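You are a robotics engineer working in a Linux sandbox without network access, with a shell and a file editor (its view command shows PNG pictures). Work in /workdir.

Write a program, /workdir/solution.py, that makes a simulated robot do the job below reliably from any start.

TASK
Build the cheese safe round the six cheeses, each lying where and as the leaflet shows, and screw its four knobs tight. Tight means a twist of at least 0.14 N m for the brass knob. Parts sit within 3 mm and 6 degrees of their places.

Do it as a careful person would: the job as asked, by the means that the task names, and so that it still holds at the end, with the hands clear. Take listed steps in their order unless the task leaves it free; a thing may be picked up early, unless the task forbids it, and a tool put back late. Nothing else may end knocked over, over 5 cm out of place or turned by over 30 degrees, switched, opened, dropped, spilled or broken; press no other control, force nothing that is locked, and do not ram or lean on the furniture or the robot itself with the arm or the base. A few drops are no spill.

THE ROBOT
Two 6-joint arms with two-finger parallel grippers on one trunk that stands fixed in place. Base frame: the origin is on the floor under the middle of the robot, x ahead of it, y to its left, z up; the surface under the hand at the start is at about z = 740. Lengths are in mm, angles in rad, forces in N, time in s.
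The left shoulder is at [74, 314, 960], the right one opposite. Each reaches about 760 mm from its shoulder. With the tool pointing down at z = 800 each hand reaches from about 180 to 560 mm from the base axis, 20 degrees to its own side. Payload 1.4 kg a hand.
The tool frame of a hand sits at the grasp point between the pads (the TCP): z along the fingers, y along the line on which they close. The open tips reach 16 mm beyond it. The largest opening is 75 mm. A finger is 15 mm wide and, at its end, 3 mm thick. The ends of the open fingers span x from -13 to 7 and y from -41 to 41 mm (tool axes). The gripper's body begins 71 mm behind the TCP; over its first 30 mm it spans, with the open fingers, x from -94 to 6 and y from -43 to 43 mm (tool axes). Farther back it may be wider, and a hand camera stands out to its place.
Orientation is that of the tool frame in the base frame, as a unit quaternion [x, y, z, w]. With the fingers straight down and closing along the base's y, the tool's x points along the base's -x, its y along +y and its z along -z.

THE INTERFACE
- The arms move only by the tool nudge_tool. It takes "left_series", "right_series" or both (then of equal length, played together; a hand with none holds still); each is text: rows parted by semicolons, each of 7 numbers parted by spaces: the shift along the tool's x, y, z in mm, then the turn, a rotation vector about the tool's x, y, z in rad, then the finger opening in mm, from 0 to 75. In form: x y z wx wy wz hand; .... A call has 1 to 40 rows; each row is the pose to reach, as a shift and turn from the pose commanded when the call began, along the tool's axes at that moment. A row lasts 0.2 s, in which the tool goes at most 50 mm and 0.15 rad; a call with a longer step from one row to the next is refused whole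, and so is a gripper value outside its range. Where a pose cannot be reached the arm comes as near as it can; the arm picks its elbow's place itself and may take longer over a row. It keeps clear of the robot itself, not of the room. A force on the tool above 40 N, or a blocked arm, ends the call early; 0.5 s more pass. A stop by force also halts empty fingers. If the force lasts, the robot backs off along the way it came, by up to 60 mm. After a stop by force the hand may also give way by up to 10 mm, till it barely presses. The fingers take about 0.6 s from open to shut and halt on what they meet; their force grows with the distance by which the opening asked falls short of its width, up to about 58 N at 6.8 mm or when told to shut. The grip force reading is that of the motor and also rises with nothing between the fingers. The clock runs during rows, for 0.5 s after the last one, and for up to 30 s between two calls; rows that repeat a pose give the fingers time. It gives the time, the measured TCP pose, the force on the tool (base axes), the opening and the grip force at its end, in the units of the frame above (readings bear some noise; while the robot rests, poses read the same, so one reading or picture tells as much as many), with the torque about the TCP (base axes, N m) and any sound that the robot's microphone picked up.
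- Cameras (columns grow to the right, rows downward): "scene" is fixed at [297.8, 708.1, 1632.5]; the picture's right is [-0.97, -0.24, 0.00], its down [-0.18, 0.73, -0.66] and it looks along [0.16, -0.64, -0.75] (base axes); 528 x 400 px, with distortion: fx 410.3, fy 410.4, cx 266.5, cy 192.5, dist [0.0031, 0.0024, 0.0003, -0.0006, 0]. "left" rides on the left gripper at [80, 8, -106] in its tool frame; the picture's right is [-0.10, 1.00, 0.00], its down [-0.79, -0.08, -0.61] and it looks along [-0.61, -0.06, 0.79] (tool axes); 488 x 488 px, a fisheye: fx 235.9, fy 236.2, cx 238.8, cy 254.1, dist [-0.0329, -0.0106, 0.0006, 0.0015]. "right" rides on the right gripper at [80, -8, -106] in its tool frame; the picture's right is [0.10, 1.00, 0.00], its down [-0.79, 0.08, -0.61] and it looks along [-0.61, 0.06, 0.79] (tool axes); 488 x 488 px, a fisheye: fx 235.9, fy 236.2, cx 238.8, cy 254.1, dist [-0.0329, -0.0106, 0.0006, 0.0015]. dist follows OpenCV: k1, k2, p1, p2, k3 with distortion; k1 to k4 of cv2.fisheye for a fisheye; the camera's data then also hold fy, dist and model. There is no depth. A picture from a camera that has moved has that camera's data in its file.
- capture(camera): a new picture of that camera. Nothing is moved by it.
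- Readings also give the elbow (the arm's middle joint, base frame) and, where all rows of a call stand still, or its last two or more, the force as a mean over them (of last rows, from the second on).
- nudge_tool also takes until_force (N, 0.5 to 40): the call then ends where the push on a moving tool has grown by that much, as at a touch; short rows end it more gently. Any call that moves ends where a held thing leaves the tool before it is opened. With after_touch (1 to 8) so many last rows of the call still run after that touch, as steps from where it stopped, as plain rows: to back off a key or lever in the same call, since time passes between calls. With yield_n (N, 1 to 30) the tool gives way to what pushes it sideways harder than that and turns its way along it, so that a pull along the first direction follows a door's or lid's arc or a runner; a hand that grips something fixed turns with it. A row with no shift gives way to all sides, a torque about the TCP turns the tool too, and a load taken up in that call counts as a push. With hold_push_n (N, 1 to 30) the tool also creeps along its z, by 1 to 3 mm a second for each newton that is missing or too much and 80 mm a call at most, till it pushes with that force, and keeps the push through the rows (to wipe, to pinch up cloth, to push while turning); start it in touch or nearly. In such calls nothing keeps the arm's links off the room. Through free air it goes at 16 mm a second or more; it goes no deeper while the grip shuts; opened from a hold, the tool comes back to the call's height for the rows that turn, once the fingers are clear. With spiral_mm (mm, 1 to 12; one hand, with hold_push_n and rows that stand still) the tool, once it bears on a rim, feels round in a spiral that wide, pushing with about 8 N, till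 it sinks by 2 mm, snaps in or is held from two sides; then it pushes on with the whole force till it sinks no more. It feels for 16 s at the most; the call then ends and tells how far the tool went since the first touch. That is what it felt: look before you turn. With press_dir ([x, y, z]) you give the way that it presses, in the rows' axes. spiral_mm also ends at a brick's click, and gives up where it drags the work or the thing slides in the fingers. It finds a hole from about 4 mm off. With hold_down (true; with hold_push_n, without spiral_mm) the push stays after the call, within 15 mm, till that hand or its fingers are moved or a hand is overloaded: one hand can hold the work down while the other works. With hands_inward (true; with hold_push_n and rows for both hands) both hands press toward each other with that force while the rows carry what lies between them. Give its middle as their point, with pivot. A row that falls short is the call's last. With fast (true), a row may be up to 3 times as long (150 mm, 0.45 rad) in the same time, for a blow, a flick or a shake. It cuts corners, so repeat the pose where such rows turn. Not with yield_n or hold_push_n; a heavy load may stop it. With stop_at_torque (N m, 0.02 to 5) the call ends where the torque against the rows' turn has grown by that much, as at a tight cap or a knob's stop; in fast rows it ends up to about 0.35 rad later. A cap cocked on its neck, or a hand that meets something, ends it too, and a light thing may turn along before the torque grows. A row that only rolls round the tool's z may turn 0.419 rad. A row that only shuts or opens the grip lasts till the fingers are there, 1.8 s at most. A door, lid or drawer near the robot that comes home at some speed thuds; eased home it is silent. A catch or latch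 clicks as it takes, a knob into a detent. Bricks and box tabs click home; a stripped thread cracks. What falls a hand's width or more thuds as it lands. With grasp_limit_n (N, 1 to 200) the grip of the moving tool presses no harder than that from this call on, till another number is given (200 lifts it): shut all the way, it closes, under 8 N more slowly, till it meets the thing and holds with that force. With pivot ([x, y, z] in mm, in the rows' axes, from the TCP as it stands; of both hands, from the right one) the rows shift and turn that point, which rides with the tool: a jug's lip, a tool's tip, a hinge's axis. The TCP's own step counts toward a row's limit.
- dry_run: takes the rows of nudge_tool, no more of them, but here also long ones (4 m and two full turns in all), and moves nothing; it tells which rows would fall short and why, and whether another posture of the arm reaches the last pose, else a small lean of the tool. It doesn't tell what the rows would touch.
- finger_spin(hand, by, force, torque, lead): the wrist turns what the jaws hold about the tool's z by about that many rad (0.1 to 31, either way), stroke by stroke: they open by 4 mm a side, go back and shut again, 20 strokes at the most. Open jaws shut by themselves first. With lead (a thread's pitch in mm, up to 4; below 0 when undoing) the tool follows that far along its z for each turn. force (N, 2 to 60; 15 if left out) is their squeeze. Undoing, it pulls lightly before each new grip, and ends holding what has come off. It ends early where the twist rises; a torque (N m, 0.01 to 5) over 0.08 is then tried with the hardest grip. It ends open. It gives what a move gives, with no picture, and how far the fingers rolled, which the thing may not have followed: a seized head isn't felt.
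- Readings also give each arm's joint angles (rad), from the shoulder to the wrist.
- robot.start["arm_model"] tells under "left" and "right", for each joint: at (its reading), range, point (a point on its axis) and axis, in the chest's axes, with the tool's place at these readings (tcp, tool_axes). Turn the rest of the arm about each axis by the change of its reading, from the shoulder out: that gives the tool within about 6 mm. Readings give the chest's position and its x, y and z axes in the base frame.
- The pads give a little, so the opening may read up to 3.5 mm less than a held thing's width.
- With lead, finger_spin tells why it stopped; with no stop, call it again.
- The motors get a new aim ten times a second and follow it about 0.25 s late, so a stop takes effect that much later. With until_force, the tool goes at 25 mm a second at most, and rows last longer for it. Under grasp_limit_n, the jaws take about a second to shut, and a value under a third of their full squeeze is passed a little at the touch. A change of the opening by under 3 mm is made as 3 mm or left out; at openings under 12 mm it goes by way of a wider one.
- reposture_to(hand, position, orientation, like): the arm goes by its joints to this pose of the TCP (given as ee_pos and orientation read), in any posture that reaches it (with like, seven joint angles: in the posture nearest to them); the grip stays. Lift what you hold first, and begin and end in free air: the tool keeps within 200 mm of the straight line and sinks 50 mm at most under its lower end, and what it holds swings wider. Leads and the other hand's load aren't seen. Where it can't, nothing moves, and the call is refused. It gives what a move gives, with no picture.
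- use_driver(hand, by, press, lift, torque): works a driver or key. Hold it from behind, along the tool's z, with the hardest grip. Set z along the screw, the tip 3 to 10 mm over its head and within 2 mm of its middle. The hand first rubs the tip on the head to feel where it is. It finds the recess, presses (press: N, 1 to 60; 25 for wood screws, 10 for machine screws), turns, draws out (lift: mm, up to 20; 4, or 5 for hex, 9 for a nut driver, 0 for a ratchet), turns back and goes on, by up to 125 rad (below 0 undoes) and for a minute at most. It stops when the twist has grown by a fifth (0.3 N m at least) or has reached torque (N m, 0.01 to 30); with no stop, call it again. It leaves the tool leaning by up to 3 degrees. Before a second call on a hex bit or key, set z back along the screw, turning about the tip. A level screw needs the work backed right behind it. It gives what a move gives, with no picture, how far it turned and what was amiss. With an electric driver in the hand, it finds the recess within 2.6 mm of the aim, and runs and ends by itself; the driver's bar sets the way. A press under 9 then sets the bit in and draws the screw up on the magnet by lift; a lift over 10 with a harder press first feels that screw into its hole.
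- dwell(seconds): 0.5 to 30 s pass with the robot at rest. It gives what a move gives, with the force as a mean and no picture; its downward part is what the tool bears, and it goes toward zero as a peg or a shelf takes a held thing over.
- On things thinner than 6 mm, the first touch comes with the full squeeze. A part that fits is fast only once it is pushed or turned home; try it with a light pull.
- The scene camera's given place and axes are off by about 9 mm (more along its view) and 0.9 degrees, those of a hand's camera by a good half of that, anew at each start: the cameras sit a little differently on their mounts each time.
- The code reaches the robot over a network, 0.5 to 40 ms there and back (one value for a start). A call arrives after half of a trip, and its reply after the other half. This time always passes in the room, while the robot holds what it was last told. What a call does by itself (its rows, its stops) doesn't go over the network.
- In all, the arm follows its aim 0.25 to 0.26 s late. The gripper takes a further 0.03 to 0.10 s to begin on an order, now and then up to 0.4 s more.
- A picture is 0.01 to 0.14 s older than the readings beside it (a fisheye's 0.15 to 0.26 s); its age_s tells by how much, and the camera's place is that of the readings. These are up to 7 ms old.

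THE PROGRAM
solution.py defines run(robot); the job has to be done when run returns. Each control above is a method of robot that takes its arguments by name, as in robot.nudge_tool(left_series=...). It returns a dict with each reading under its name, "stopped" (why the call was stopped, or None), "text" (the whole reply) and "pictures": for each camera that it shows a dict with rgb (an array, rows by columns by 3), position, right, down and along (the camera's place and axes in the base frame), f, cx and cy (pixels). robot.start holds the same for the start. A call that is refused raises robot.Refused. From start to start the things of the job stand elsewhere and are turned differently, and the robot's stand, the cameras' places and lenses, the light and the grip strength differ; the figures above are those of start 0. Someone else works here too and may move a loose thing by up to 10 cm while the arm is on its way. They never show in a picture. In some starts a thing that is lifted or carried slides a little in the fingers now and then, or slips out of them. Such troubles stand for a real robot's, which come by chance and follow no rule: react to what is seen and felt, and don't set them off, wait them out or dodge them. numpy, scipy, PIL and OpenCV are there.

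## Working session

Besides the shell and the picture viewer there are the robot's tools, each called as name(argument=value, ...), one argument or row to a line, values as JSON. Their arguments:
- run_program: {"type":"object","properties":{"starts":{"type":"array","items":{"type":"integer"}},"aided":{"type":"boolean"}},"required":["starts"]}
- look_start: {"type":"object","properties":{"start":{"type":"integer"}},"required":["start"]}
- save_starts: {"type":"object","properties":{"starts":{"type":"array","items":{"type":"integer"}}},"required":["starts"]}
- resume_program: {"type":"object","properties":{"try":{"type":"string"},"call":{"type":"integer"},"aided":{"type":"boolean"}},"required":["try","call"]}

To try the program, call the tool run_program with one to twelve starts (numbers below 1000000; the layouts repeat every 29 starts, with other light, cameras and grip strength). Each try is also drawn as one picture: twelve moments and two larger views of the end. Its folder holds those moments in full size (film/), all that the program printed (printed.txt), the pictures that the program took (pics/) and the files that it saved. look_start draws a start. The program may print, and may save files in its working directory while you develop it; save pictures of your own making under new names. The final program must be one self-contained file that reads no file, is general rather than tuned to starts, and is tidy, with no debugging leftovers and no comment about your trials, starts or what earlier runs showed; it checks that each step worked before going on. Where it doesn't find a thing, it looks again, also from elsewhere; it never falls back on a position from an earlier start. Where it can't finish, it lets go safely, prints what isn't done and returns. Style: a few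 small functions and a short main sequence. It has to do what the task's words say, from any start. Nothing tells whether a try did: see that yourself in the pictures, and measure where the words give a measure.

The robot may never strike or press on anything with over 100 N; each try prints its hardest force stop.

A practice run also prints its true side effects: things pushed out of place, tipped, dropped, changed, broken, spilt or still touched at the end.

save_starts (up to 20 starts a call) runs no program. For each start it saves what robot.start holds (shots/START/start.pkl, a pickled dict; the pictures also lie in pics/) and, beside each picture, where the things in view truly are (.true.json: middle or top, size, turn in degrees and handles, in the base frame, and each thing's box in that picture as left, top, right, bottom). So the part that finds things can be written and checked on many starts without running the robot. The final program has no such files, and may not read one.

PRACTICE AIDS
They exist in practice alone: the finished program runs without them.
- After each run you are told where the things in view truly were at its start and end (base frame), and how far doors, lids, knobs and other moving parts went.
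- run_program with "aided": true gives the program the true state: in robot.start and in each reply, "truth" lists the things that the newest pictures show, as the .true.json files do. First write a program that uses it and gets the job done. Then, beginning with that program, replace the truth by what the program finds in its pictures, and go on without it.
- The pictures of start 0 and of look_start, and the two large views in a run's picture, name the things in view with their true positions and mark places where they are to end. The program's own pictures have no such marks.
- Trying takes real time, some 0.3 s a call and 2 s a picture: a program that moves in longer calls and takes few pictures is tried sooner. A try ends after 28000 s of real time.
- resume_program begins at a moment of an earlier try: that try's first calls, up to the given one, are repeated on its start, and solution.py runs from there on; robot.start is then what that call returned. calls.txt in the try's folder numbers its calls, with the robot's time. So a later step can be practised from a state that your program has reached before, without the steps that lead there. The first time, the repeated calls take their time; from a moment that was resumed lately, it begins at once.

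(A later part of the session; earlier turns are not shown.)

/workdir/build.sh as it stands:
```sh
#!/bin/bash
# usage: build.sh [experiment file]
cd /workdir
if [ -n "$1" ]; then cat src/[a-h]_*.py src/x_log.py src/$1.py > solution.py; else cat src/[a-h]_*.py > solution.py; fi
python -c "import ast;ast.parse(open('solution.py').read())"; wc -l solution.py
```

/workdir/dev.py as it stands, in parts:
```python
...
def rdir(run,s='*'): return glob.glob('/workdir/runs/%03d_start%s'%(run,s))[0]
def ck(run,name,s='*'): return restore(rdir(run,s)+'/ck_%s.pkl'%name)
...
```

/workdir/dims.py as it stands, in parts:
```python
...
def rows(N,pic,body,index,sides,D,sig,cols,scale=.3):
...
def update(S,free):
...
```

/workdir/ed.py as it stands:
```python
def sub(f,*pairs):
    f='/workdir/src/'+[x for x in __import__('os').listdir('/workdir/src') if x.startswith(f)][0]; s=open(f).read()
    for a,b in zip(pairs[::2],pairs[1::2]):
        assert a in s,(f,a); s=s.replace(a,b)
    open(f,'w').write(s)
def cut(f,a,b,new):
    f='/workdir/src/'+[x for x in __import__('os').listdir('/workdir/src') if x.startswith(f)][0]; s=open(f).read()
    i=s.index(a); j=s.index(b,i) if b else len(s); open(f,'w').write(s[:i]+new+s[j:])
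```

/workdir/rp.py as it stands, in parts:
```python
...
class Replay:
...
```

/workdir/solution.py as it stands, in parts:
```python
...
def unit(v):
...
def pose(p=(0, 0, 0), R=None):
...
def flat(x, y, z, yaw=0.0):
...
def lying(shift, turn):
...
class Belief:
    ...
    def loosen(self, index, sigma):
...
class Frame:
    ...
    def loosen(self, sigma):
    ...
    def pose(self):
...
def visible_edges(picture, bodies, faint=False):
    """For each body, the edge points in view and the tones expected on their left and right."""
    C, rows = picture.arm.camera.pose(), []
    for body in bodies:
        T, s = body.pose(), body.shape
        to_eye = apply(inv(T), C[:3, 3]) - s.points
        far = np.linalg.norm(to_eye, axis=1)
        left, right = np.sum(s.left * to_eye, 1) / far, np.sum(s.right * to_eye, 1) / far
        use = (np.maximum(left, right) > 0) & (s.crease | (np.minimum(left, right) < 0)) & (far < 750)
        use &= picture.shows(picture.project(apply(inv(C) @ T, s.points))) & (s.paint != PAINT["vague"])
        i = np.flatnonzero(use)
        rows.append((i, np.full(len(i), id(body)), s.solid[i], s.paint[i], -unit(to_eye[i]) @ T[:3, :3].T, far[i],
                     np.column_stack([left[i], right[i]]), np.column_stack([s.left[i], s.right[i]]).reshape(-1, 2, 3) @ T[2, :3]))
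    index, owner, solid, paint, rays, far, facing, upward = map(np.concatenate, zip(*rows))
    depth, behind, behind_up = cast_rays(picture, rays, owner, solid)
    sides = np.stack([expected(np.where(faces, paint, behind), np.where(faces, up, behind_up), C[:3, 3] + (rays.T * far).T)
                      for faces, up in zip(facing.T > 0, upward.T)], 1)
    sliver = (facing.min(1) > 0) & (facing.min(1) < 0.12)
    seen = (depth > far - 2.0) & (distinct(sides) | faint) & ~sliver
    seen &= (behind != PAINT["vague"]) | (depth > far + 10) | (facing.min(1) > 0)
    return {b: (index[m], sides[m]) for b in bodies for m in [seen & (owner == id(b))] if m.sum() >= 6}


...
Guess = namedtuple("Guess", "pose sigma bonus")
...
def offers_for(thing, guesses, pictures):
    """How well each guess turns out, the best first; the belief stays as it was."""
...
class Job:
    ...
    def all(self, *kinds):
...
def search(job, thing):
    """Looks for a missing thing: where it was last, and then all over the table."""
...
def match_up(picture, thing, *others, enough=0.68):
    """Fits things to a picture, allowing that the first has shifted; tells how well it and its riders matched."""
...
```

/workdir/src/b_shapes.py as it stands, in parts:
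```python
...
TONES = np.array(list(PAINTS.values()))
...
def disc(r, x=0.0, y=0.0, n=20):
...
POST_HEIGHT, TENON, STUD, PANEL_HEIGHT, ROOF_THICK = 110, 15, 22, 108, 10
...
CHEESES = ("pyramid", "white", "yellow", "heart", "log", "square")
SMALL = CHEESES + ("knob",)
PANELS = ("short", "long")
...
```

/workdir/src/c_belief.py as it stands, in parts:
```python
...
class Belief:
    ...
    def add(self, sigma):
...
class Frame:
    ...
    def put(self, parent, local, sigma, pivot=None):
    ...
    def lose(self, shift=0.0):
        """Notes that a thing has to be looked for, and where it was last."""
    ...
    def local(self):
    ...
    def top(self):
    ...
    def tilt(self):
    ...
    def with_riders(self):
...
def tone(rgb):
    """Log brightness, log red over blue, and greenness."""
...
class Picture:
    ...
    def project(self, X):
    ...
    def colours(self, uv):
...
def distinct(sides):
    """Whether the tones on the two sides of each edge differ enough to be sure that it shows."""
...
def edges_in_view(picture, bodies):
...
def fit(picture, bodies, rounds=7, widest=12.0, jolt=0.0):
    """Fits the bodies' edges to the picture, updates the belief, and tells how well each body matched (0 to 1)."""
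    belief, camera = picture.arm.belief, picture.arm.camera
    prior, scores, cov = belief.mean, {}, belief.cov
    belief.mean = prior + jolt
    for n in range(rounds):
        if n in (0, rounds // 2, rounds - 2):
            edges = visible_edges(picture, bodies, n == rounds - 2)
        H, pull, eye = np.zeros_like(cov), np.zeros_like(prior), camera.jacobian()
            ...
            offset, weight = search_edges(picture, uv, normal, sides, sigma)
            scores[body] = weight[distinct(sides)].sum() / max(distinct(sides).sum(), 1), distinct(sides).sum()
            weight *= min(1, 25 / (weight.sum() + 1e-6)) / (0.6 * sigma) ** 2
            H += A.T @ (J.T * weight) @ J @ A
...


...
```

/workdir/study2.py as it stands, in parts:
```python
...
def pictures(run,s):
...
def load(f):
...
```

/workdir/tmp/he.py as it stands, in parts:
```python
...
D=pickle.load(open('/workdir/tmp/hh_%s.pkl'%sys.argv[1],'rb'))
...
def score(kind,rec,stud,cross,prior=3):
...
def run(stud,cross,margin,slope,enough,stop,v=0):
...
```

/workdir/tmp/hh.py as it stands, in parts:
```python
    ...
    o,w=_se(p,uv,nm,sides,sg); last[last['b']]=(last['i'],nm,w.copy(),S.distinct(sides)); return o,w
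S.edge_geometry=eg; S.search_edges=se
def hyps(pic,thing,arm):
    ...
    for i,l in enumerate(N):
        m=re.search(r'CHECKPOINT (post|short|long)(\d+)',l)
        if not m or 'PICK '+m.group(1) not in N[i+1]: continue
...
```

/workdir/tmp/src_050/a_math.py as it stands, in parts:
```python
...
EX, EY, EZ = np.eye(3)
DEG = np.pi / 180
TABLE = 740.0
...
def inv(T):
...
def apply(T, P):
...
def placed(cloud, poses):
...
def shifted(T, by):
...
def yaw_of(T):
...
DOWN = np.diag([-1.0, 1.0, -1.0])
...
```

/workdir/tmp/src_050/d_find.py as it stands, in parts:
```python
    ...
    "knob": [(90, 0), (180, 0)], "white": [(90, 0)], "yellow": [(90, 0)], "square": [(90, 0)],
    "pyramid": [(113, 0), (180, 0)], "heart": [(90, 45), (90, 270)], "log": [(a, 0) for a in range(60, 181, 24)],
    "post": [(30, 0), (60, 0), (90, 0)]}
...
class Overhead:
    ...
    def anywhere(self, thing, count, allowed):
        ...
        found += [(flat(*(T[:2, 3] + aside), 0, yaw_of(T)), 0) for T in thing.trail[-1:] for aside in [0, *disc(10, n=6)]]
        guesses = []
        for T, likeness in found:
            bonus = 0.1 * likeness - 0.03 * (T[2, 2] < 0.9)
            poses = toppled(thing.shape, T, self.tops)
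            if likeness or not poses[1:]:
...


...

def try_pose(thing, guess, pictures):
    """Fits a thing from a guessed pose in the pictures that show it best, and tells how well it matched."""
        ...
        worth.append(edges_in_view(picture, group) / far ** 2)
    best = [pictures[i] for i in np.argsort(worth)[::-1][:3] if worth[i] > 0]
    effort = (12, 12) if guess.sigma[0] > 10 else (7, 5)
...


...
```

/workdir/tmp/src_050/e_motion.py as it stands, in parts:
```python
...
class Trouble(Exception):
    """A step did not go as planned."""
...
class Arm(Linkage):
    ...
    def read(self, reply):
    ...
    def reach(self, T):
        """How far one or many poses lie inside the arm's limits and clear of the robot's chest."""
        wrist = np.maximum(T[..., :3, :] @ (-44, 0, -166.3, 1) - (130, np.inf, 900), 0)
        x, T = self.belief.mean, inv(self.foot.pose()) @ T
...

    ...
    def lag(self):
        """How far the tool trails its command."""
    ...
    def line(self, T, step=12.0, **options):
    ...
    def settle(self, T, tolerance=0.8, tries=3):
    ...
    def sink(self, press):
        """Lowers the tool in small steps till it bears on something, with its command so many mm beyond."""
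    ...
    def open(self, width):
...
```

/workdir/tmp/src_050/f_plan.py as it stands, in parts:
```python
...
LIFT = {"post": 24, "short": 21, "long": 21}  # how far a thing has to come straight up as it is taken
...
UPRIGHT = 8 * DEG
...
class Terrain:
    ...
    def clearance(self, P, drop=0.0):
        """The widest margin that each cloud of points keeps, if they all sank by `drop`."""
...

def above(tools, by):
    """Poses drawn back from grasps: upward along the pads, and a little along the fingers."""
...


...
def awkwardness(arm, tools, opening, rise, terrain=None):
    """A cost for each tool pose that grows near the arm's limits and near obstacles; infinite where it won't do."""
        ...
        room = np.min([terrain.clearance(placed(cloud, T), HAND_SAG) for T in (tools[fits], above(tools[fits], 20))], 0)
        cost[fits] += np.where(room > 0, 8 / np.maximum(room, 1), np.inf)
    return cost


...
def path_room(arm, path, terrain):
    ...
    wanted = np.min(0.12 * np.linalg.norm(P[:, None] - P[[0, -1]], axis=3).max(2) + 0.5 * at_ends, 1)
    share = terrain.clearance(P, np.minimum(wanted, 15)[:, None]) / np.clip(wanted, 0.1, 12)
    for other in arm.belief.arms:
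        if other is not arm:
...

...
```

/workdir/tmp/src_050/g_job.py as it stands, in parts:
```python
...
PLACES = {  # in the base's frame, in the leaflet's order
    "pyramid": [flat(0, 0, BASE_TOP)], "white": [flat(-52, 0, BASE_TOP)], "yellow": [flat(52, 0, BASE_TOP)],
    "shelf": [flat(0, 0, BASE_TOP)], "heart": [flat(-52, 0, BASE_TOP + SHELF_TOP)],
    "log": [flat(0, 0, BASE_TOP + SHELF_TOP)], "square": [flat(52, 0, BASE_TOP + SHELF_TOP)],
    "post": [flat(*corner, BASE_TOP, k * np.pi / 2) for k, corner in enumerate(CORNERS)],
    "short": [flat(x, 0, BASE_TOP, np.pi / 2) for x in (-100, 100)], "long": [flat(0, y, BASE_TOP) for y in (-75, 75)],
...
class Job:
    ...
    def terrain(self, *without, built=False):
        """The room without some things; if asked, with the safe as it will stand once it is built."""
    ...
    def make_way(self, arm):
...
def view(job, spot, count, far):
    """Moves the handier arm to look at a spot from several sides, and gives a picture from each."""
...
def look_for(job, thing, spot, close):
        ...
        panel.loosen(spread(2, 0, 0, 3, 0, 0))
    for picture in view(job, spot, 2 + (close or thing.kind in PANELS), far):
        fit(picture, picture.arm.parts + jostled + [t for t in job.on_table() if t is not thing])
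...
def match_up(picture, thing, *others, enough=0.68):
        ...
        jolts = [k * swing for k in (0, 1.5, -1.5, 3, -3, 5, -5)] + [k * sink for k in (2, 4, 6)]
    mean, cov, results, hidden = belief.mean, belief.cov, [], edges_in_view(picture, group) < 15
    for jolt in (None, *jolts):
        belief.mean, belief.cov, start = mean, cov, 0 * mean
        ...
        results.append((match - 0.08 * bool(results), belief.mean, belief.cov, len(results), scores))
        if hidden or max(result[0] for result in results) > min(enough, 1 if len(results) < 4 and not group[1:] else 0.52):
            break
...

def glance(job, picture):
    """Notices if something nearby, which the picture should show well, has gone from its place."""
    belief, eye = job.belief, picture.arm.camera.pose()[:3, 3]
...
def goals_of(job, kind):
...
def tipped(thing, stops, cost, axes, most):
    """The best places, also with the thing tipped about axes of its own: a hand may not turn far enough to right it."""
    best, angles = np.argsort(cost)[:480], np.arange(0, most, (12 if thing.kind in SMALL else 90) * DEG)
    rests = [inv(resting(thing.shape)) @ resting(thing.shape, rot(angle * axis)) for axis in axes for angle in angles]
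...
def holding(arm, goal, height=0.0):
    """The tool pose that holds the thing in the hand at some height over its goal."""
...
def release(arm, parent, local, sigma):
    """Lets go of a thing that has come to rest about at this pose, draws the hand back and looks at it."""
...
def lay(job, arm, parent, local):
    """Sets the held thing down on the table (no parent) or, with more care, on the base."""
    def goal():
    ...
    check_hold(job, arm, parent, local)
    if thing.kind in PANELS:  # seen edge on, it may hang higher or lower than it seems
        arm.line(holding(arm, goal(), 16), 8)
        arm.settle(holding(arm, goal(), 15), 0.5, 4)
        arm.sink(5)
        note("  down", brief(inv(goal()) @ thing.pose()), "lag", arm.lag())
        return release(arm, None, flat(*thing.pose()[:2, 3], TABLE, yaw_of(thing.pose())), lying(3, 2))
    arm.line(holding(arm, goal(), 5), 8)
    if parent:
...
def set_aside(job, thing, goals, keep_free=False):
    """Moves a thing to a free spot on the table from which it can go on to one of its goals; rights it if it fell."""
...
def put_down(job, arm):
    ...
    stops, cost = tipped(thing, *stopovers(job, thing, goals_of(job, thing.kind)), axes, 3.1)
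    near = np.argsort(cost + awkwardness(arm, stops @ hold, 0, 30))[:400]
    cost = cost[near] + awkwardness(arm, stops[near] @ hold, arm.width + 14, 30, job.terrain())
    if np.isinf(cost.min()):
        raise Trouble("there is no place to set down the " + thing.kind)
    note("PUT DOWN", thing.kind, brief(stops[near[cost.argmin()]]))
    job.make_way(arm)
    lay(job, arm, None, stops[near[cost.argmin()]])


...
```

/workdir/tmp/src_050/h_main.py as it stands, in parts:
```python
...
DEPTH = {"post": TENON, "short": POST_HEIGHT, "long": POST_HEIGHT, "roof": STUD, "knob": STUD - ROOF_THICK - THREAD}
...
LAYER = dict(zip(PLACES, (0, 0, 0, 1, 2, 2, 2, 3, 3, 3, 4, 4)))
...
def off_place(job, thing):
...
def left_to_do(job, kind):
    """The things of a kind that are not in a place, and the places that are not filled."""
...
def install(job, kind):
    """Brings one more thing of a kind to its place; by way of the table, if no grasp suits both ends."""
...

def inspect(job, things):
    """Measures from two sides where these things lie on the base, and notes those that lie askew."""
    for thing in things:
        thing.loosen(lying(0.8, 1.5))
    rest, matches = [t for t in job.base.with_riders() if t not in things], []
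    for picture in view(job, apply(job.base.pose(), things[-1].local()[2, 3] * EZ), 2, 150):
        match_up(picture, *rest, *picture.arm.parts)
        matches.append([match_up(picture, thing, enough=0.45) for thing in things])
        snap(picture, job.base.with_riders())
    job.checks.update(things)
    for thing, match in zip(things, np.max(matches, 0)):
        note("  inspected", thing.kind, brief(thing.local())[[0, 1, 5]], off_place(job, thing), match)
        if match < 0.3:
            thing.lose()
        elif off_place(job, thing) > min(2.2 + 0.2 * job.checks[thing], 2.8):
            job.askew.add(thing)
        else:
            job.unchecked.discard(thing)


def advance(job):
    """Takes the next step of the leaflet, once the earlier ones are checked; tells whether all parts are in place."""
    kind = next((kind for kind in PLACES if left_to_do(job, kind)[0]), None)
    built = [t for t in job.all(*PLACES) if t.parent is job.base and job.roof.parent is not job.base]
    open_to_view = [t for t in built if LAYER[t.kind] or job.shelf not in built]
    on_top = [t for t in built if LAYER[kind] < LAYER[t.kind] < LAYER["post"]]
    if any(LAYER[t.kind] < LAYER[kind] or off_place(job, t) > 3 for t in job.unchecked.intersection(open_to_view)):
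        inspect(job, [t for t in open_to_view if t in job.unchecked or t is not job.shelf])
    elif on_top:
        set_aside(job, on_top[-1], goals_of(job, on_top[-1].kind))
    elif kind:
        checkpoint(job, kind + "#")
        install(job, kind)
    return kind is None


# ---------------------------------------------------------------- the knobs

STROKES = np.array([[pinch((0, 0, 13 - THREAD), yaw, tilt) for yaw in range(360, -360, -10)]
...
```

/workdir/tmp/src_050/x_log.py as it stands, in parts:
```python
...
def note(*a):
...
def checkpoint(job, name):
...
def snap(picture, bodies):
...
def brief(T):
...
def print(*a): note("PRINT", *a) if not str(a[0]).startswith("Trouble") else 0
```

```bash
cd /workdir; export OMP_NUM_THREADS=1; python - a <<'E'
import sys; sys.path.insert(0,'/workdir/tmp')
import he
from he import *
np.set_printoptions(linewidth=200,suppress=True)
bad={(20,531),(26,540),(27,471),(27,473),(32,742),(22,483),(22,485)}
he.D[:]=[x for x in D if x[0][0]!=23 and x[0][:2] not in bad]
run(1,0,.08,0,.68,.52)
for stud in (1,.3):
  for cross in (2,5,12):
    for m in (.08,.06): run(stud,cross,m,0,.68,1)
run(1,5,.08,0,.72,1); run(1,5,.08,0,1,1,1)
E
```

```text
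(1, 0, 0.08, 0, 0.68, 0.52) | 0/0/0(0)of113 n5 | 0/0/0(0)of44 n2 | 88/67/26(1)of226 n7 | 33/24/17(4)of88 n4
(1, 2, 0.08, 0, 0.68, 1) | 2/0/0(0)of113 n11 | 1/0/0(0)of44 n6 | 42/23/9(1)of226 n11 | 17/9/6(4)of88 n9
(1, 2, 0.06, 0, 0.68, 1) | 4/0/0(0)of113 n11 | 1/0/0(0)of44 n6 | 29/12/4(1)of226 n11 | 15/7/4(4)of88 n8
(1, 5, 0.08, 0, 0.68, 1) | 4/0/0(0)of113 n11 | 1/0/0(0)of44 n6 | 32/15/7(1)of226 n11 | 15/7/4(4)of88 n8
(1, 5, 0.06, 0, 0.68, 1) | 5/0/0(0)of113 n11 | 1/0/0(0)of44 n6 | 30/12/5(1)of226 n11 | 16/8/4(4)of88 n7
(1, 12, 0.08, 0, 0.68, 1) | 4/0/0(0)of113 n11 | 1/0/0(0)of44 n5 | 29/15/8(1)of226 n11 | 16/8/4(4)of88 n7
(1, 12, 0.06, 0, 0.68, 1) | 5/0/0(0)of113 n11 | 1/0/0(0)of44 n5 | 30/14/7(1)of226 n11 | 17/9/4(4)of88 n7
(0.3, 2, 0.08, 0, 0.68, 1) | 1/0/0(0)of113 n11 | 1/0/0(0)of44 n6 | 37/22/8(1)of226 n11 | 17/9/6(4)of88 n9
(0.3, 2, 0.06, 0, 0.68, 1) | 3/1/1(0)of113 n11 | 1/0/0(0)of44 n6 | 25/11/3(1)of226 n11 | 15/7/4(4)of88 n8
(0.3, 5, 0.08, 0, 0.68, 1) | 3/1/1(0)of113 n11 | 1/0/0(0)of44 n6 | 26/13/5(1)of226 n11 | 15/7/4(4)of88 n8
(0.3, 5, 0.06, 0, 0.68, 1) | 4/1/1(0)of113 n11 | 1/0/0(0)of44 n6 | 24/11/4(1)of226 n11 | 16/8/4(4)of88 n7
(0.3, 12, 0.08, 0, 0.68, 1) | 4/1/1(0)of113 n11 | 1/0/0(0)of44 n5 | 24/12/5(1)of226 n11 | 16/8/4(4)of88 n7
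(0.3, 12, 0.06, 0, 0.68, 1) | 5/1/1(0)of113 n11 | 1/0/0(0)of44 n5 | 22/10/4(1)of226 n11 | 17/9/4(4)of88 n7
(1, 5, 0.08, 0, 0.72, 1) | 4/0/0(0)of113 n11 | 1/0/0(0)of44 n6 | 32/15/7(1)of226 n11 | 15/7/4(4)of88 n10
(20, 407, 'post', 1, np.float64(1.3)) 3.0 4.3 0.0 [0.53 0.39 0.4  0.41 0.38 0.4  0.39 0.27 0.45 0.45 0.18] 8
(20, 529, 'short', 0, np.float64(2.4)) -12.0 6.1 6.1 [0.42 0.53 0.54 0.33 0.54 0.32 0.48 0.26 0.53 0.35 0.33] 4
(20, 529, 'short', 0, np.float64(2.4)) 5.0 6.8 6.4 [0.46 0.54 0.46 0.54 0.44 0.54 0.35 0.31 0.47 0.47 0.44] 5
(0, 470, 'post', 0, np.float64(1.2)) -6.0 5.0 0.1 [0.38 0.26 0.26 0.25 0.25 0.26 0.21 0.14 0.15 0.19 0.18] 2
(0, 470, 'post', 0, np.float64(1.2)) 12.0 19.2 0.1 [0.34 0.2  0.24 0.25 0.21 0.26 0.4  0.26 0.21 0.15 0.16] 7
(0, 721, 'long', 1, np.float64(0.7)) -9.0 9.3 5.9 [0.62 0.56 0.57 0.21 0.6  0.31 0.52 0.29 0.39 0.35 0.36] 2
(0, 721, 'long', 1, np.float64(0.7)) 11.0 2.6 2.1 [0.51 0.6  0.64 0.61 0.4  0.59 0.19 0.24 0.64 0.51 0.48] 8
(17, 424, 'post', 0, np.float64(0.7)) -7.0 3.2 0.5 [0.46 0.39 0.39 0.36 0.36 0.32 0.37 0.27 0.33 0.34 0.28] 2
(26, 538, 'post', 0, np.float64(0.7)) 11.0 9.7 0.1 [0.37 0.25 0.26 0.26 0.24 0.29 0.27 0.31 0.37 0.29 0.22] 8
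(26, 632, 'short', 0, np.float64(0.1)) -9.0 4.7 3.2 [0.61 0.66 0.66 0.66 0.65 0.52 0.6  0.49 0.68 0.57 0.55] 4
(27, 411, 'post', 1, np.float64(1.1)) -3.0 3.8 0.5 [0.53 0.53 0.53 0.52 0.52 0.53 0.53 0.35 0.52 0.36 0.38] 8
(27, 441, 'post', 0, np.float64(0.9)) 14.0 10.4 2.0 [0.38 0.27 0.31 0.26 0.29 0.23 0.25 0.22 0.36 0.32 0.29] 7
(27, 443, 'post', 1, np.float64(1.2)) 2.0 10.8 0.3 [0.31 0.32 0.33 0.3  0.33 0.3  0.33 0.36 0.33 0.32 0.36] 7
(28, 500, 'post', 0, np.float64(0.8)) 6.0 6.2 0.1 [0.4  0.34 0.32 0.3  0.31 0.29 0.4  0.37 0.38 0.31 0.24] 7
(28, 500, 'post', 0, np.float64(0.8)) 9.0 7.4 0.1 [0.4  0.32 0.28 0.3  0.37 0.3  0.26 0.38 0.32 0.3  0.23] 7
(28, 763, 'long', 1, np.float64(0.4)) -4.0 6.2 1.3 [0.74 0.68 0.69 0.55 0.56 0.3  0.45 0.3  0.51 0.45 0.4 ] 2
(32, 948, 'post', 1, np.float64(2.2)) -8.0 2.6 0.1 [0.37 0.38 0.42 0.39 0.42 0.35 0.42 0.23 0.38 0.32 0.28] 3
(32, 950, 'post', 2, np.float64(0.3)) 4.0 2.6 1.0 [0.35 0.41 0.41 0.41 0.42 0.36 0.41 0.38 0.37 0.33 0.32] 5
(32, 950, 'post', 2, np.float64(0.3)) -10.0 2.8 0.4 [0.36 0.41 0.42 0.36 0.41 0.38 0.41 0.25 0.37 0.35 0.33] 5
(22, 519, 'short', 0, np.float64(0.4)) -2.0 3.9 0.1 [0.69 0.67 0.62 0.68 0.46 0.38 0.41 0.36 0.68 0.56 0.51] 1
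(25, 372, 'post', 1, np.float64(1.2)) 13.0 20.1 0.1 [0.45 0.4  0.39 0.4  0.41 0.39 0.36 0.4  0.37 0.41 0.34] 4
(25, 374, 'post', 0, np.float64(0.4)) 10.0 3.5 3.2 [0.38 0.39 0.4  0.39 0.4  0.4  0.39 0.4  0.4  0.31 0.28] 4
(1, 5, 0.08, 0, 1, 1) | 4/0/0(0)of113 n11 | 1/0/0(0)of44 n11 | 32/15/7(1)of226 n11 | 15/7/4(4)of88 n11
```

```bash
cd /workdir; export OMP_NUM_THREADS=1; python - <<'E'
import sys; sys.path.insert(0,'/workdir')
from ed import *
sub('c', '''            scores[body] = weight[distinct(sides)].sum() / max(distinct(sides).sum(), 1), distinct(sides).sum()
''', '''            telling = distinct(sides) * (1 + 4 * normal[:, 1] ** 2 * (body is picture.arm.held))  # these show a slide
            scores[body] = weight @ telling / max(telling.sum(), 1), distinct(sides).sum()
''')
E
./build.sh x2; python - <<'E'
import re
s=open('/workdir/tmp/hh.py').read()
s=s.replace("S.edge_geometry=eg;", '''_ve=S.visible_edges
def ve(p,bodies,faint=False):
    out=_ve(p,bodies,faint); t=p.arm.held
    if t in out and t.kind=='post':
        i,sides=out[t]; top=t.shape.points[i,2]>POST_HEIGHT-1
        own=np.abs(sides[:,:,1]-TONES[t.shape.paint[i],1][:,None])<1e-6
        sides+=(own&top[:,None])[...,None]*np.array((-0.7,0,0,0.6,0.3,0.06))
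    return out
S.visible_edges=ve
S.edge_geometry=eg;''').replace("(post|short|long)","(post)")
open('/workdir/tmp/hh2.py','w').write(s)
E
timeout 560 python tmp/hh2.py c 27 20 0 17 26 28 25 2>&1 | tail -1; python - c <<'E'
import sys; sys.path.insert(0,'/workdir/tmp')
import he
from he import *
bad={(20,531),(26,540),(27,471),(27,473),(32,742),(22,483),(22,485)}
for f in 'ca':
    he.D[:]=[x for x in pickle.load(open('/workdir/tmp/hh_%s.pkl'%f,'rb')) if x[0][0] in (27,20,0,17,26,28,25) and x[0][:2] not in bad and x[0][2]=='post']
    print(np.percentile([score('post',x[3][0][1],1,4) for x in he.D if not x[1].any()],[5,25,50,75]).round(2))
    for m in (.08,.06): run(1,4,m,0,.68,1)
E
```

```text
2725 solution.py
25 192 204
[0.56 0.62 0.68 0.72]
(1, 4, 0.08, 0, 0.68, 1) | 3/1/0(0)of61 n6 | 0/0/0(0)of0 nnan | 15/3/1(1)of122 n9 | 0/0/0(0)of0 nnan
(1, 4, 0.06, 0, 0.68, 1) | 5/1/0(0)of61 n6 | 0/0/0(0)of0 nnan | 15/3/1(1)of122 n9 | 0/0/0(0)of0 nnan
[0.39 0.44 0.51 0.57]
(1, 4, 0.08, 0, 0.68, 1) | 4/0/0(0)of61 n11 | 0/0/0(0)of0 nnan | 29/11/6(1)of122 n11 | 0/0/0(0)of0 nnan
(1, 4, 0.06, 0, 0.68, 1) | 5/0/0(0)of61 n11 | 0/0/0(0)of0 nnan | 25/9/5(1)of122 n11 | 0/0/0(0)of0 nnan/workdir/tmp/he.py:25: RuntimeWarning: Mean of empty slice.
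  b=a[a[:,0]==p]; out.append('%d/%d/%d(%d)of%d n%.0f'%((b[:,1]>1.5).sum(),(b[:,1]>2.5).sum(),(b[:,1]>5).sum(),(b[:,2]>2.5).sum(),len(b),b[:,3].mean()))
numpy/_core/_methods.py:144: RuntimeWarning: invalid value encountered in scalar divide
  ret = ret.dtype.type(ret / rcount)
```

```bash
cd /workdir; export OMP_NUM_THREADS=1; python - <<'E'
import sys; sys.path.insert(0,'/workdir')
from ed import *
sub('c', '''    sliver = (facing''', '''    shadowed = (owner == id(picture.arm.held)) & (height > POST_HEIGHT - 1)  # the hand darkens the top of a post
    sides[shadowed[:, None] & (facing > 0)] += (-0.7, 0, 0, 0.6, 0.3, 0.06)
    sliver = (facing''',
'''        rows.append((i, np.full(len(i), id(body)), s.solid[i], s.paint[i], -unit(to_eye[i]) @ T[:3, :3].T, far[i],
                     np.column_stack([left[i], right[i]]), np.column_stack([s.left[i], s.right[i]]).reshape(-1, 2, 3) @ T[2, :3]))
    index, owner, solid, paint, rays, far, facing, upward = map(np.concatenate, zip(*rows))
''','''        rows.append((i, np.full(len(i), id(body)), s.solid[i], s.paint[i], s.points[i, 2], -unit(to_eye[i]) @ T[:3, :3].T,
                     far[i], np.column_stack([left[i], right[i]]), np.stack([s.left[i], s.right[i]], 1) @ T[2, :3]))
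    index, owner, solid, paint, height, rays, far, facing, upward = map(np.concatenate, zip(*rows))
''')
E
./build.sh x2; cat > tmp/pt.py <<'E'
import sys,re,time; sys.path.insert(0,'/workdir')
from rp import *
import solution as S
S.note=lambda *a:0
for s in map(int,sys.argv[1:]):
    N=open(rdir(50,s)+'/notes.txt').read().split('\n'); num=lambda l:int(l[1:5]); R=None; c=0
    for i,l in enumerate(N):
        m=re.search(r'CHECKPOINT (post\d+)',l)
        if not m or 'PICK post' not in N[i+1] or c>4: continue
        c+=1
        if R is None: R=Replay(50,s,m.group(1))
        job=R.job=ck(50,m.group(1),s)
        xy=np.array(re.search(r'\[([-\d. ]+)\]',N[i+1][12:]).group(1).split(),float)
        thing=min(job.all('post'),key=lambda t:np.linalg.norm(t.pose()[:2,3]-xy))
        hv=next(num(x) for x in N[i:] if '  moved' in x)
        pic=R.pic(hv); root=thing.parent or thing; root.loosen(lying(2,2)); S.match_up(pic,thing,*pic.arm.parts)
        T=thing.pose(); par=thing.parent
        print(s,hv,getattr(par,'kind',None),[round(float(S.offers_for(thing,[Guess(T@flat(0,0,0,k*np.pi/2),lying(2,3),0)],[pic])[0].match),2) for k in range(4)])
E
python tmp/pt.py 27 20 0 25
```

```text
2727 solution.py
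27 372 post rack [0.75, 0.72, 0.7, 0.76]
27 401 post rack [0.67, 0.62, 0.57, 0.63]
27 433 post rack [0.67, 0.66, 0.62, 0.64]
27 466 post rack [0.75, 0.72, 0.65, 0.71]
27 591 None [0.72, 0.68, 0.69, 0.73]
20 401 post rack [0.75, 0.7, 0.7, 0.75]
20 430 post rack [0.75, 0.72, 0.7, 0.71]
20 460 post rack [0.75, 0.7, 0.7, 0.71]
20 492 post rack [0.78, 0.75, 0.72, 0.77]
0 402 post rack [0.7, 0.69, 0.67, 0.7]
0 432 post rack [0.75, 0.72, 0.69, 0.72]
0 463 post rack [0.64, 0.58, 0.52, 0.58]
0 494 post rack [0.81, 0.77, 0.74, 0.78]
25 367 post rack [0.76, 0.7, 0.69, 0.73]
25 395 post rack [0.69, 0.68, 0.65, 0.68]
25 423 post rack [0.74, 0.7, 0.67, 0.68]
25 454 post rack [0.79, 0.77, 0.72, 0.75]
25 767 None [0.75, 0.73, 0.68, 0.69]
```

```bash
cd /workdir; export OMP_NUM_THREADS=1; python - <<'E'
s=open('/workdir/tmp/pt.py').read()
s=s.replace("for s in map(int",'''def signs(pic,post):
    out=[]; C=pic.arm.camera.pose()
    for k in range(4):
        T=post.pose()@flat(0,0,0,k*np.pi/2)
        P=apply(T,np.array([[(x,y,z) for y in (-9,0,9)] for x,z in [(10,110)]+[(13,z) for z in range(30,110,12)]],float))
        l=tone(pic.colours(pic.project(apply(inv(C),P))))[...,0]; d=l@(.5,-1,.5)
        f=unit(C[:3,3]-P[3,1])@T[:3,0]
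        out.append('%5.2f %s'%(d[0],'[%5.2f f%.2f]'%(np.median(d[1:]),f) if f>.05 else ' '*13))
    return ' | '.join(out)
for s in map(int''')
s=s[:s.index("        print(s,hv")]+"        print('%2d'%s,hv,signs(pic,thing))\n"
open('/workdir/tmp/pt.py','w').write(s)
E
python tmp/pt.py 27 20 0 25 17 23 26 28 22
```

```text
27 372  0.09               |  1.77               |  0.03 [-0.01 f0.63] |  0.04              
27 401  2.03 [ 0.37 f0.44] |  1.84               |  0.64               |  0.04              
27 433 -0.59               |  1.55               | -0.03 [-0.50 f0.56] |  0.03              
27 466  1.17               |  1.03 [ 0.76 f0.55] | -0.02               | -1.04              
27 591  1.22 [ 0.70 f0.52] |  0.11               | -0.53               |  1.41              
20 401  0.58               |  1.97               |  0.09 [-0.02 f0.73] |  0.19              
20 430  1.48               |  0.98 [ 0.85 f0.65] |  0.08               | -1.20              
20 460  1.49 [ 0.99 f0.66] |  1.81               |  0.38               |  0.04              
20 492 -0.60               |  1.77               | -0.04 [-0.07 f0.55] |  0.15              
 0 402  0.61               |  1.01 [ 1.19 f0.89] | -0.07               |  0.40              
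 0 432  1.58               |  1.16 [ 1.07 f0.65] |  0.02               | -0.89              
 0 463  1.92 [ 0.25 f0.65] |  1.69               |  0.10               |  0.08              
 0 494 -0.58               |  1.61               |  0.01 [-0.05 f0.44] | -0.11              
25 367  0.50               |  1.56               |  0.17 [-0.03 f0.74] |  0.01              
25 395  1.58               |  1.13 [ 1.10 f0.63] |  0.01               | -0.90              
25 423  1.36 [ 0.97 f0.52] |  1.64               | -0.30               | -0.06              
25 454 -0.49               |  1.88               |  0.11 [-0.04 f0.42] |  0.09              
25 767  1.32 [ 1.11 f0.41] |  1.50               | -0.72               |  0.02              
17 359  1.30 [ 0.38 f0.55] |  1.40               | -0.07               | -0.01              
17 389 -0.16               |  2.02               |  0.10 [-0.09 f0.44] | -0.01              
17 418  1.40 [ 0.31 f0.44] |  1.16               | -0.34               | -0.07              
17 445 -0.08               |  2.03               |  0.05 [ 0.01 f0.56] |  0.03              
23 356  1.48               |  1.15 [ 1.14 f0.78] | -0.01               |  0.19              
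23 399  0.92               |  2.05               |  0.04 [-0.04 f0.66] |  0.09              
23 430  1.33 [ 0.23 f0.64] |  1.65               |  0.19               | -0.05              
23 502 -0.76               |  1.66               |  0.06 [-0.02 f0.43] |  0.07              
26 464  0.63               |  1.61               |  0.07 [-0.01 f0.77] |  0.04              
26 500  1.53 [ 0.29 f0.52] |  1.53               |  0.14               | -0.02              
26 532 -0.52               |  2.00               | -0.04 [-0.43 f0.52] |  0.05              
26 561 -0.54               |  1.85               | -0.01 [-0.04 f0.52] | -0.04              
28 432  1.84               |  1.32 [ 1.14 f0.77] |  0.06               | -0.82              
28 463  1.77 [ 0.31 f0.51] |  1.78               |  0.40               |  0.02              
28 494  1.39               |  1.12 [ 1.08 f0.52] |  0.04               | -1.07              
28 523 -0.78               |  1.42               | -0.03 [-0.07 f0.53] |  0.03              
22 349  1.30               |  0.91 [ 0.77 f0.64] | -0.03               | -0.47              
22 380  0.79 [ 0.73 f0.62] |  1.46               | -0.69               |  0.13              
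22 412  1.43               |  1.16 [ 0.82 f0.51] |  0.11               | -0.98              
22 442  0.86 [ 0.80 f0.39] |  1.45               | -0.50               |  0.14              
```

```bash
cd /workdir; export OMP_NUM_THREADS=1; python - <<'E'
import sys; sys.path.insert(0,'/workdir')
from ed import *
sub('d', '''"log": [(a, 0) for a in range(60, 181, 24)],''', '''"log": [(k * 180 / 7, 0) for k in range(2, 8)],''',
'''        guesses = []
        for T, likeness in found:
            bonus = 0.1 * likeness - 0.03 * (T[2, 2] < 0.9)
''','''        guesses, last = [], thing.trail[-1]
        gentle = thing.kind in SMALL and last[2, 2] > 0.85 and last[2, 3] < TABLE + 30  # it will hardly have tipped over
        for T, likeness in found:
            bonus = 0.1 * likeness - (0.03 + 0.05 * gentle) * (T[2, 2] < 0.9)
''',
'''np.argsort(worth)[::-1][:3] if''', '''np.argsort(worth)[::-1][:3 if pictures[5:] else 5] if''',
'''def try_pose(''', '''def grooves_turn(picture, post):
    """By how many quarters a standing post is turned beyond what is believed, going by the dark notches in its top."""
    eye, sides = inv(picture.arm.camera.pose()), np.array([post.pose() @ flat(0, 0, 0, k * np.pi / 2) for k in range(4)])
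    P = placed(np.array([(10, y, POST_HEIGHT) for y in (-9, 0, 9)]), eye @ sides)
    notched = np.clip(tone(picture.colours(picture.project(P)))[..., 0] @ (0.5, -1, 0.5), 0, 1)
    notched[np.linalg.norm(P[:, 1], axis=1).argmax()] = 0.5  # the stud hides the far side
    return np.argmax(notched + np.roll(notched, -1))


def try_pose(''')
sub('f', '''def above(tools, by):''', '''def wrist_cloud(arm, tools):
    """For each tool pose, points under the wrist's motor, which stands out away from the shoulder."""
    wrists = tools[:, :3] @ (*WRIST, 1)
    outward = unit(np.cross(tools[:, :3, 2], np.cross(EZ, wrists - (60, 300 * arm.side, 0))))
    return (wrists + 45 * outward)[:, None] + np.vstack([-30 * EZ, disc(25, n=10) @ np.eye(2, 3) - 15 * EZ])


def above(tools, by):''',
'''        cost[fits] += np.where(room > 0, 8 / np.maximum(room, 1), np.inf)
''','''        free = (room > 0) & (terrain.clearance(wrist_cloud(arm, tools[fits])) >= 7)
        cost[fits] += np.where(free, 8 / np.maximum(room, 1), np.inf)
''',
'''    share = terrain.clearance(P, np.minimum(wanted, 15)[:, None]) / np.clip(wanted, 0.1, 12)
''','''    room = np.minimum(terrain.clearance(P, np.minimum(wanted, 15)[:, None]), terrain.clearance(wrist_cloud(arm, tools)))
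    share = room / np.clip(wanted, 0.1, 12)
''')
sub('e', "@ (-44, 0, -166.3, 1) -", "@ (*WRIST, 1) -")
sub('g', '''view(job, spot, 2 + (close or thing.kind in PANELS), far):''', '''view(job, spot, 5 if close and thing.kind == "log" else 2 + (close or thing.kind in PANELS), far):''',
'''    mean, cov, results, hidden = belief.mean, belief.cov, [], edges_in_view(picture, group) < 15
''','''    hidden = edges_in_view(picture, group) < (40 if thing.kind in PANELS else 15)
    tries = 1 if group[1:] else 11 if thing is arm.held and thing.kind in LIFT else 4  # before a fair match will do
    mean, cov, results = belief.mean, belief.cov, []
''',
"min(enough, 1 if len(results) < 4 and not group[1:] else 0.52)", "min(enough, 1 if len(results) < tries else 0.52)",
'''        glance(job, picture)
        note("  moved"''', '''        if thing.kind == "post" and thing.losses and thing.tilt() < UPRIGHT and (k := grooves_turn(picture, thing)):
            thing.put(thing.parent, thing.local() @ flat(0, 0, 0, k * np.pi / 2), lying(1, 1.5))
            raise Trouble("a post's grooves face another way than it seemed")
        glance(job, picture)
        note("  moved"''',
'''    if thing.kind in PANELS:  # seen edge on, it may hang higher or lower than it seems
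        arm.line(holding(arm, goal(), 16), 8)
        arm.settle(holding(arm, goal(), 15), 0.5, 4)
        arm.sink(5)
        note("  down", brief(inv(goal()) @ thing.pose()), "lag", arm.lag())
        return release(arm, None, flat(*thing.pose()[:2, 3], TABLE, yaw_of(thing.pose())), lying(3, 2))
''','''    if thing.kind in LIFT:  # a post or panel may hang higher or lower than it seems
        height, press = (15, 5) if thing.kind in PANELS else (5, 2.5)
        arm.line(holding(arm, local, height + 1), 8)
        arm.settle(holding(arm, local, height), 0.5, 4)
        arm.sink(press)
        note("  down", brief(inv(goal()) @ thing.pose()), "lag", arm.lag())
        return release(arm, None, shifted(local, (thing.pose() - local)[:3, 3] * (1, 1, 0)), lying(3, 2))
''',
'''    near = np.argsort(cost + awkwardness(arm, stops @ hold, 0, 30))[:400]
    cost = cost[near] + awkwardness(arm, stops[near] @ hold, arm.width + 14, 30, job.terrain())
    if np.isinf(cost.min()):
        raise Trouble("there is no place to set down the " + thing.kind)
    note("PUT DOWN", thing.kind, brief(stops[near[cost.argmin()]]))
    job.make_way(arm)
    lay(job, arm, None, stops[near[cost.argmin()]])
''','''    terrain = job.terrain()
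    for some in np.array_split(np.argsort(cost + awkwardness(arm, stops @ hold, 0, 30)), len(stops) // 400 + 1):
        total = cost[some] + awkwardness(arm, stops[some] @ hold, arm.width + 14, 30, terrain)
        if np.isfinite(total.min()):
            note("PUT DOWN", thing.kind, brief(stops[some[total.argmin()]]))
            job.make_way(arm)
            return lay(job, arm, None, stops[some[total.argmin()]])
    raise Trouble("there is no place to set down the " + thing.kind)
''',
"np.arange(0, most, (12 if thing.kind in SMALL else 90) * DEG)", "np.arange(0, most, np.pi / (14 if thing.kind in SMALL else 2))")
cut('h','def inspect(','# ---------------------------------------------------------------- the knobs','''def inspect(job, things):
    """Checks from two sides that these things are on the base; notes which of the loose ones lie askew."""
    loose, rest = [t for t in things if t.kind not in DEPTH], [t for t in job.base.with_riders() if t not in things]
    for thing in loose:
        thing.loosen(lying(0.8, 1.5))
    matches = []
    for picture in view(job, apply(job.base.pose(), max(t.local()[2, 3] for t in things) * EZ), 2, 150):
        match_up(picture, *rest, *picture.arm.parts)
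        matches.append([match_up(picture, thing, enough=0.45 if thing in loose else -1) for thing in things])
        snap(picture, job.base.with_riders())
    job.checks.update(things)
    job.unchecked.difference_update(things)
    for thing, match in zip(things, np.max(matches, 0)):
        note("  inspected", thing.kind, brief(thing.local())[[0, 1, 5]], off_place(job, thing), match)
        if match < (0.3 if thing in loose else 0.25):
            thing.lose()
            job.unchecked.add(thing)
        elif thing in loose and off_place(job, thing) > min(2.2 + 0.2 * job.checks[thing], 2.8):
            job.askew.add(thing)


def advance(job):
    """Takes the next step of the leaflet, once the earlier ones are checked; tells whether all parts are in place."""
    kind = next((kind for kind in PLACES if left_to_do(job, kind)[0]), None)
    built = [t for t in job.all(*PLACES) if t.parent is job.base and job.roof.parent is not job.base]
    open_to_view = [t for t in built if LAYER[t.kind] or job.shelf not in built]
    on_top = [t for t in built if LAYER[kind] < LAYER[t.kind] < LAYER["post"]]
    if any(LAYER[t.kind] < LAYER[kind] or off_place(job, t) > 3 for t in job.unchecked.intersection(open_to_view)):
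        inspect(job, [t for t in open_to_view if t in job.unchecked or t.kind in CHEESES and kind != "roof"])
    elif on_top:
        set_aside(job, on_top[-1], goals_of(job, on_top[-1].kind))
    elif kind:
        checkpoint(job, kind + "#")
        install(job, kind)
    return kind is None


''')
E
grep -n "UPPER, FORE\|^UPPER\|^FORE" src/a_math.py; for s in 0 17 23 25 32 22 28 26 20 27; do echo -n "$s: "; awk '/inspected post/{p=1} {a[NR]=$0} END{}' /dev/null; grep -E "inspected" runs/050_start$s/notes.txt | awk '{n=substr($0,2,4)+0} /heart|log|square|shelf/{s[n]=s[n] " " substr($0,25,2) $(NF-1) "/" $NF} /post/{p[n]=1} END{c=0; for(n=0;n<2000;n++) if(s[n] && s[n]~/he/ && c++<4) printf "%d%s:%s |", n, p[n]?"P":"", s[n]; print ""}'; done
```

```text
90:UPPER, FORE, FORE_BEND = 264.0, np.hypot(245.0, 60.0), np.arctan2(60.0, 245.0)
0: 
17: 
23: 
25: 
32: 
22: 
28: 
26: 
20: 
27: 
```

```bash
cd /workdir; export OMP_NUM_THREADS=1; sed -n 85,93p src/a_math.py; python - <<'E'
import re,glob
for f in sorted(glob.glob('/workdir/runs/050_start*/notes.txt')):
    D={}
    for l in open(f):
        if ' inspected ' in l:
            w=l.split('inspected ')[1].split(); D.setdefault(int(l[1:5]),[]).append((w[0],w[-2],w[-1]))
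    rows=[(n,v) for n,v in D.items() if any(k=='heart' for k,_,_ in v)][:4]
    print(f.split('/')[3][9:],' | '.join('%d%s '%(n,'P'*any(k=='post' for k,_,_ in v))+' '.join('%s%s/%s'%(k[:2],o[:3],m[1:]) for k,o,m in v if k in('heart','log','square','shelf')) for n,v in rows))
E
```

```text
# ---------------------------------------------------------------- arm kinematics

SIDE = {"left": 1.0, "right": -1.0}
Q_LOW = np.array([-2.583, -1.536, 0.035, -1.536, 0.035, -2.059])
Q_HIGH = np.array([3.019, 2.059, 3.054, 1.536, 3.107, 2.059])
UPPER, FORE, FORE_BEND = 264.0, np.hypot(245.0, 60.0), np.arctan2(60.0, 245.0)
DOWN = np.diag([-1.0, 1.0, -1.0])
STIFFNESS = np.array([230, 200, 220, 19, 12, 10])  # of the joints, in N m / rad

0 373 he1.6/.65 lo1.5/.69 sq2.7/.75 | 400 he2.1/.66 lo1.6/.7 sq1.4/.74 | 751P he2.0/.63 lo1.2/.61 sq1.2/.63 | 755P he1.9/.61 lo1.3/.62 sq1.3/.59
16 
17 357 he2.0/.64 lo1.5/.65 sq1.4/.59 | 666P he2.0/.63 lo1.3/.68 sq1.7/.65 | 670P he2.0/.62 lo1.4/.67 sq1.7/.63 | 674P he2.1/.64 lo1.4/.65 sq2.0/.65
20 399 he0.7/.68 lo1.1/.7 sq0.8/.73 | 686P sh0.5/.66 he0.8/.65 lo0.8/.67 sq0.7/.67 | 690P he0.8/.65 lo1.0/.66 sq0.9/.68 | 694P he0.8/.54 lo1.1/.68 sq1.0/.7
22 270 sh1.0/.8 he0.7/.75 | 282 sh1.0/.82 he0.8/.75 | 295 sh1.1/.81 he0.9/.77 | 347 he0.8/.77 lo1.1/.72 sq1.1/.72
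23 354 he2.0/.76 lo1.7/.74 sq1.7/.74 | 761P sh0.4/.64 he1.6/.59 lo1.6/.61 sq2.0/.73 | 804P he1.7/.59 lo1.5/.63 sq2.1/.73 | 808P he1.7/.61 lo1.6/.64 sq2.3/.75
24 
25 365 he0.6/.64 lo1.6/.63 sq0.6/.68 | 661P he0.9/.65 lo1.6/.7 sq0.7/.66 | 703P sh0.3/.66 he0.9/.66 lo1.4/.68 sq0.6/.66 | 737P he0.9/.65 lo1.6/.6 sq0.8/.7
26 391 sh1.8/.77 he1.4/.74 lo2.5/.62 | 462 he1.3/.73 lo0.9/.63 sq1.5/.72 | 680P sh0.9/.65 he1.0/.67 lo0.7/.59 sq1.4/.62 | 684P he1.1/.65 lo0.8/.59 sq1.5/.64
27 370 he1.9/.6 lo2.2/.6 sq0.7/.74 | 589P sh1.0/.64 he2.2/.65 lo2.3/.54 sq0.9/.62 | 734P sh0.9/.64 he2.1/.62 lo2.7/.53 sq1.3/.62 | 1007P sh0.9/.64 he2.1/.61 lo2.7/.53 sq0.9/.63
28 374 sh0.4/.76 he1.1/.77 lo2.4/.74 | 430 he0.8/.78 lo0.7/.74 sq1.8/.72 | 706P sh0.4/.6 he1.3/.74 lo0.8/.69 sq2.0/.68 | 750P sh0.6/.66 he1.2/.78 lo0.9/.71 sq2.0/.71
32 388 he1.2/.62 lo1.2/.65 sq1.0/.71 | 527P sh1.0/.67 he1.5/.62 lo1.5/.72 sq1.1/.66 | 725P he1.4/.62 lo1.3/.62 sq1.0/.72 | 729P he1.4/.63 lo1.3/.65 sq0.8/.73
```

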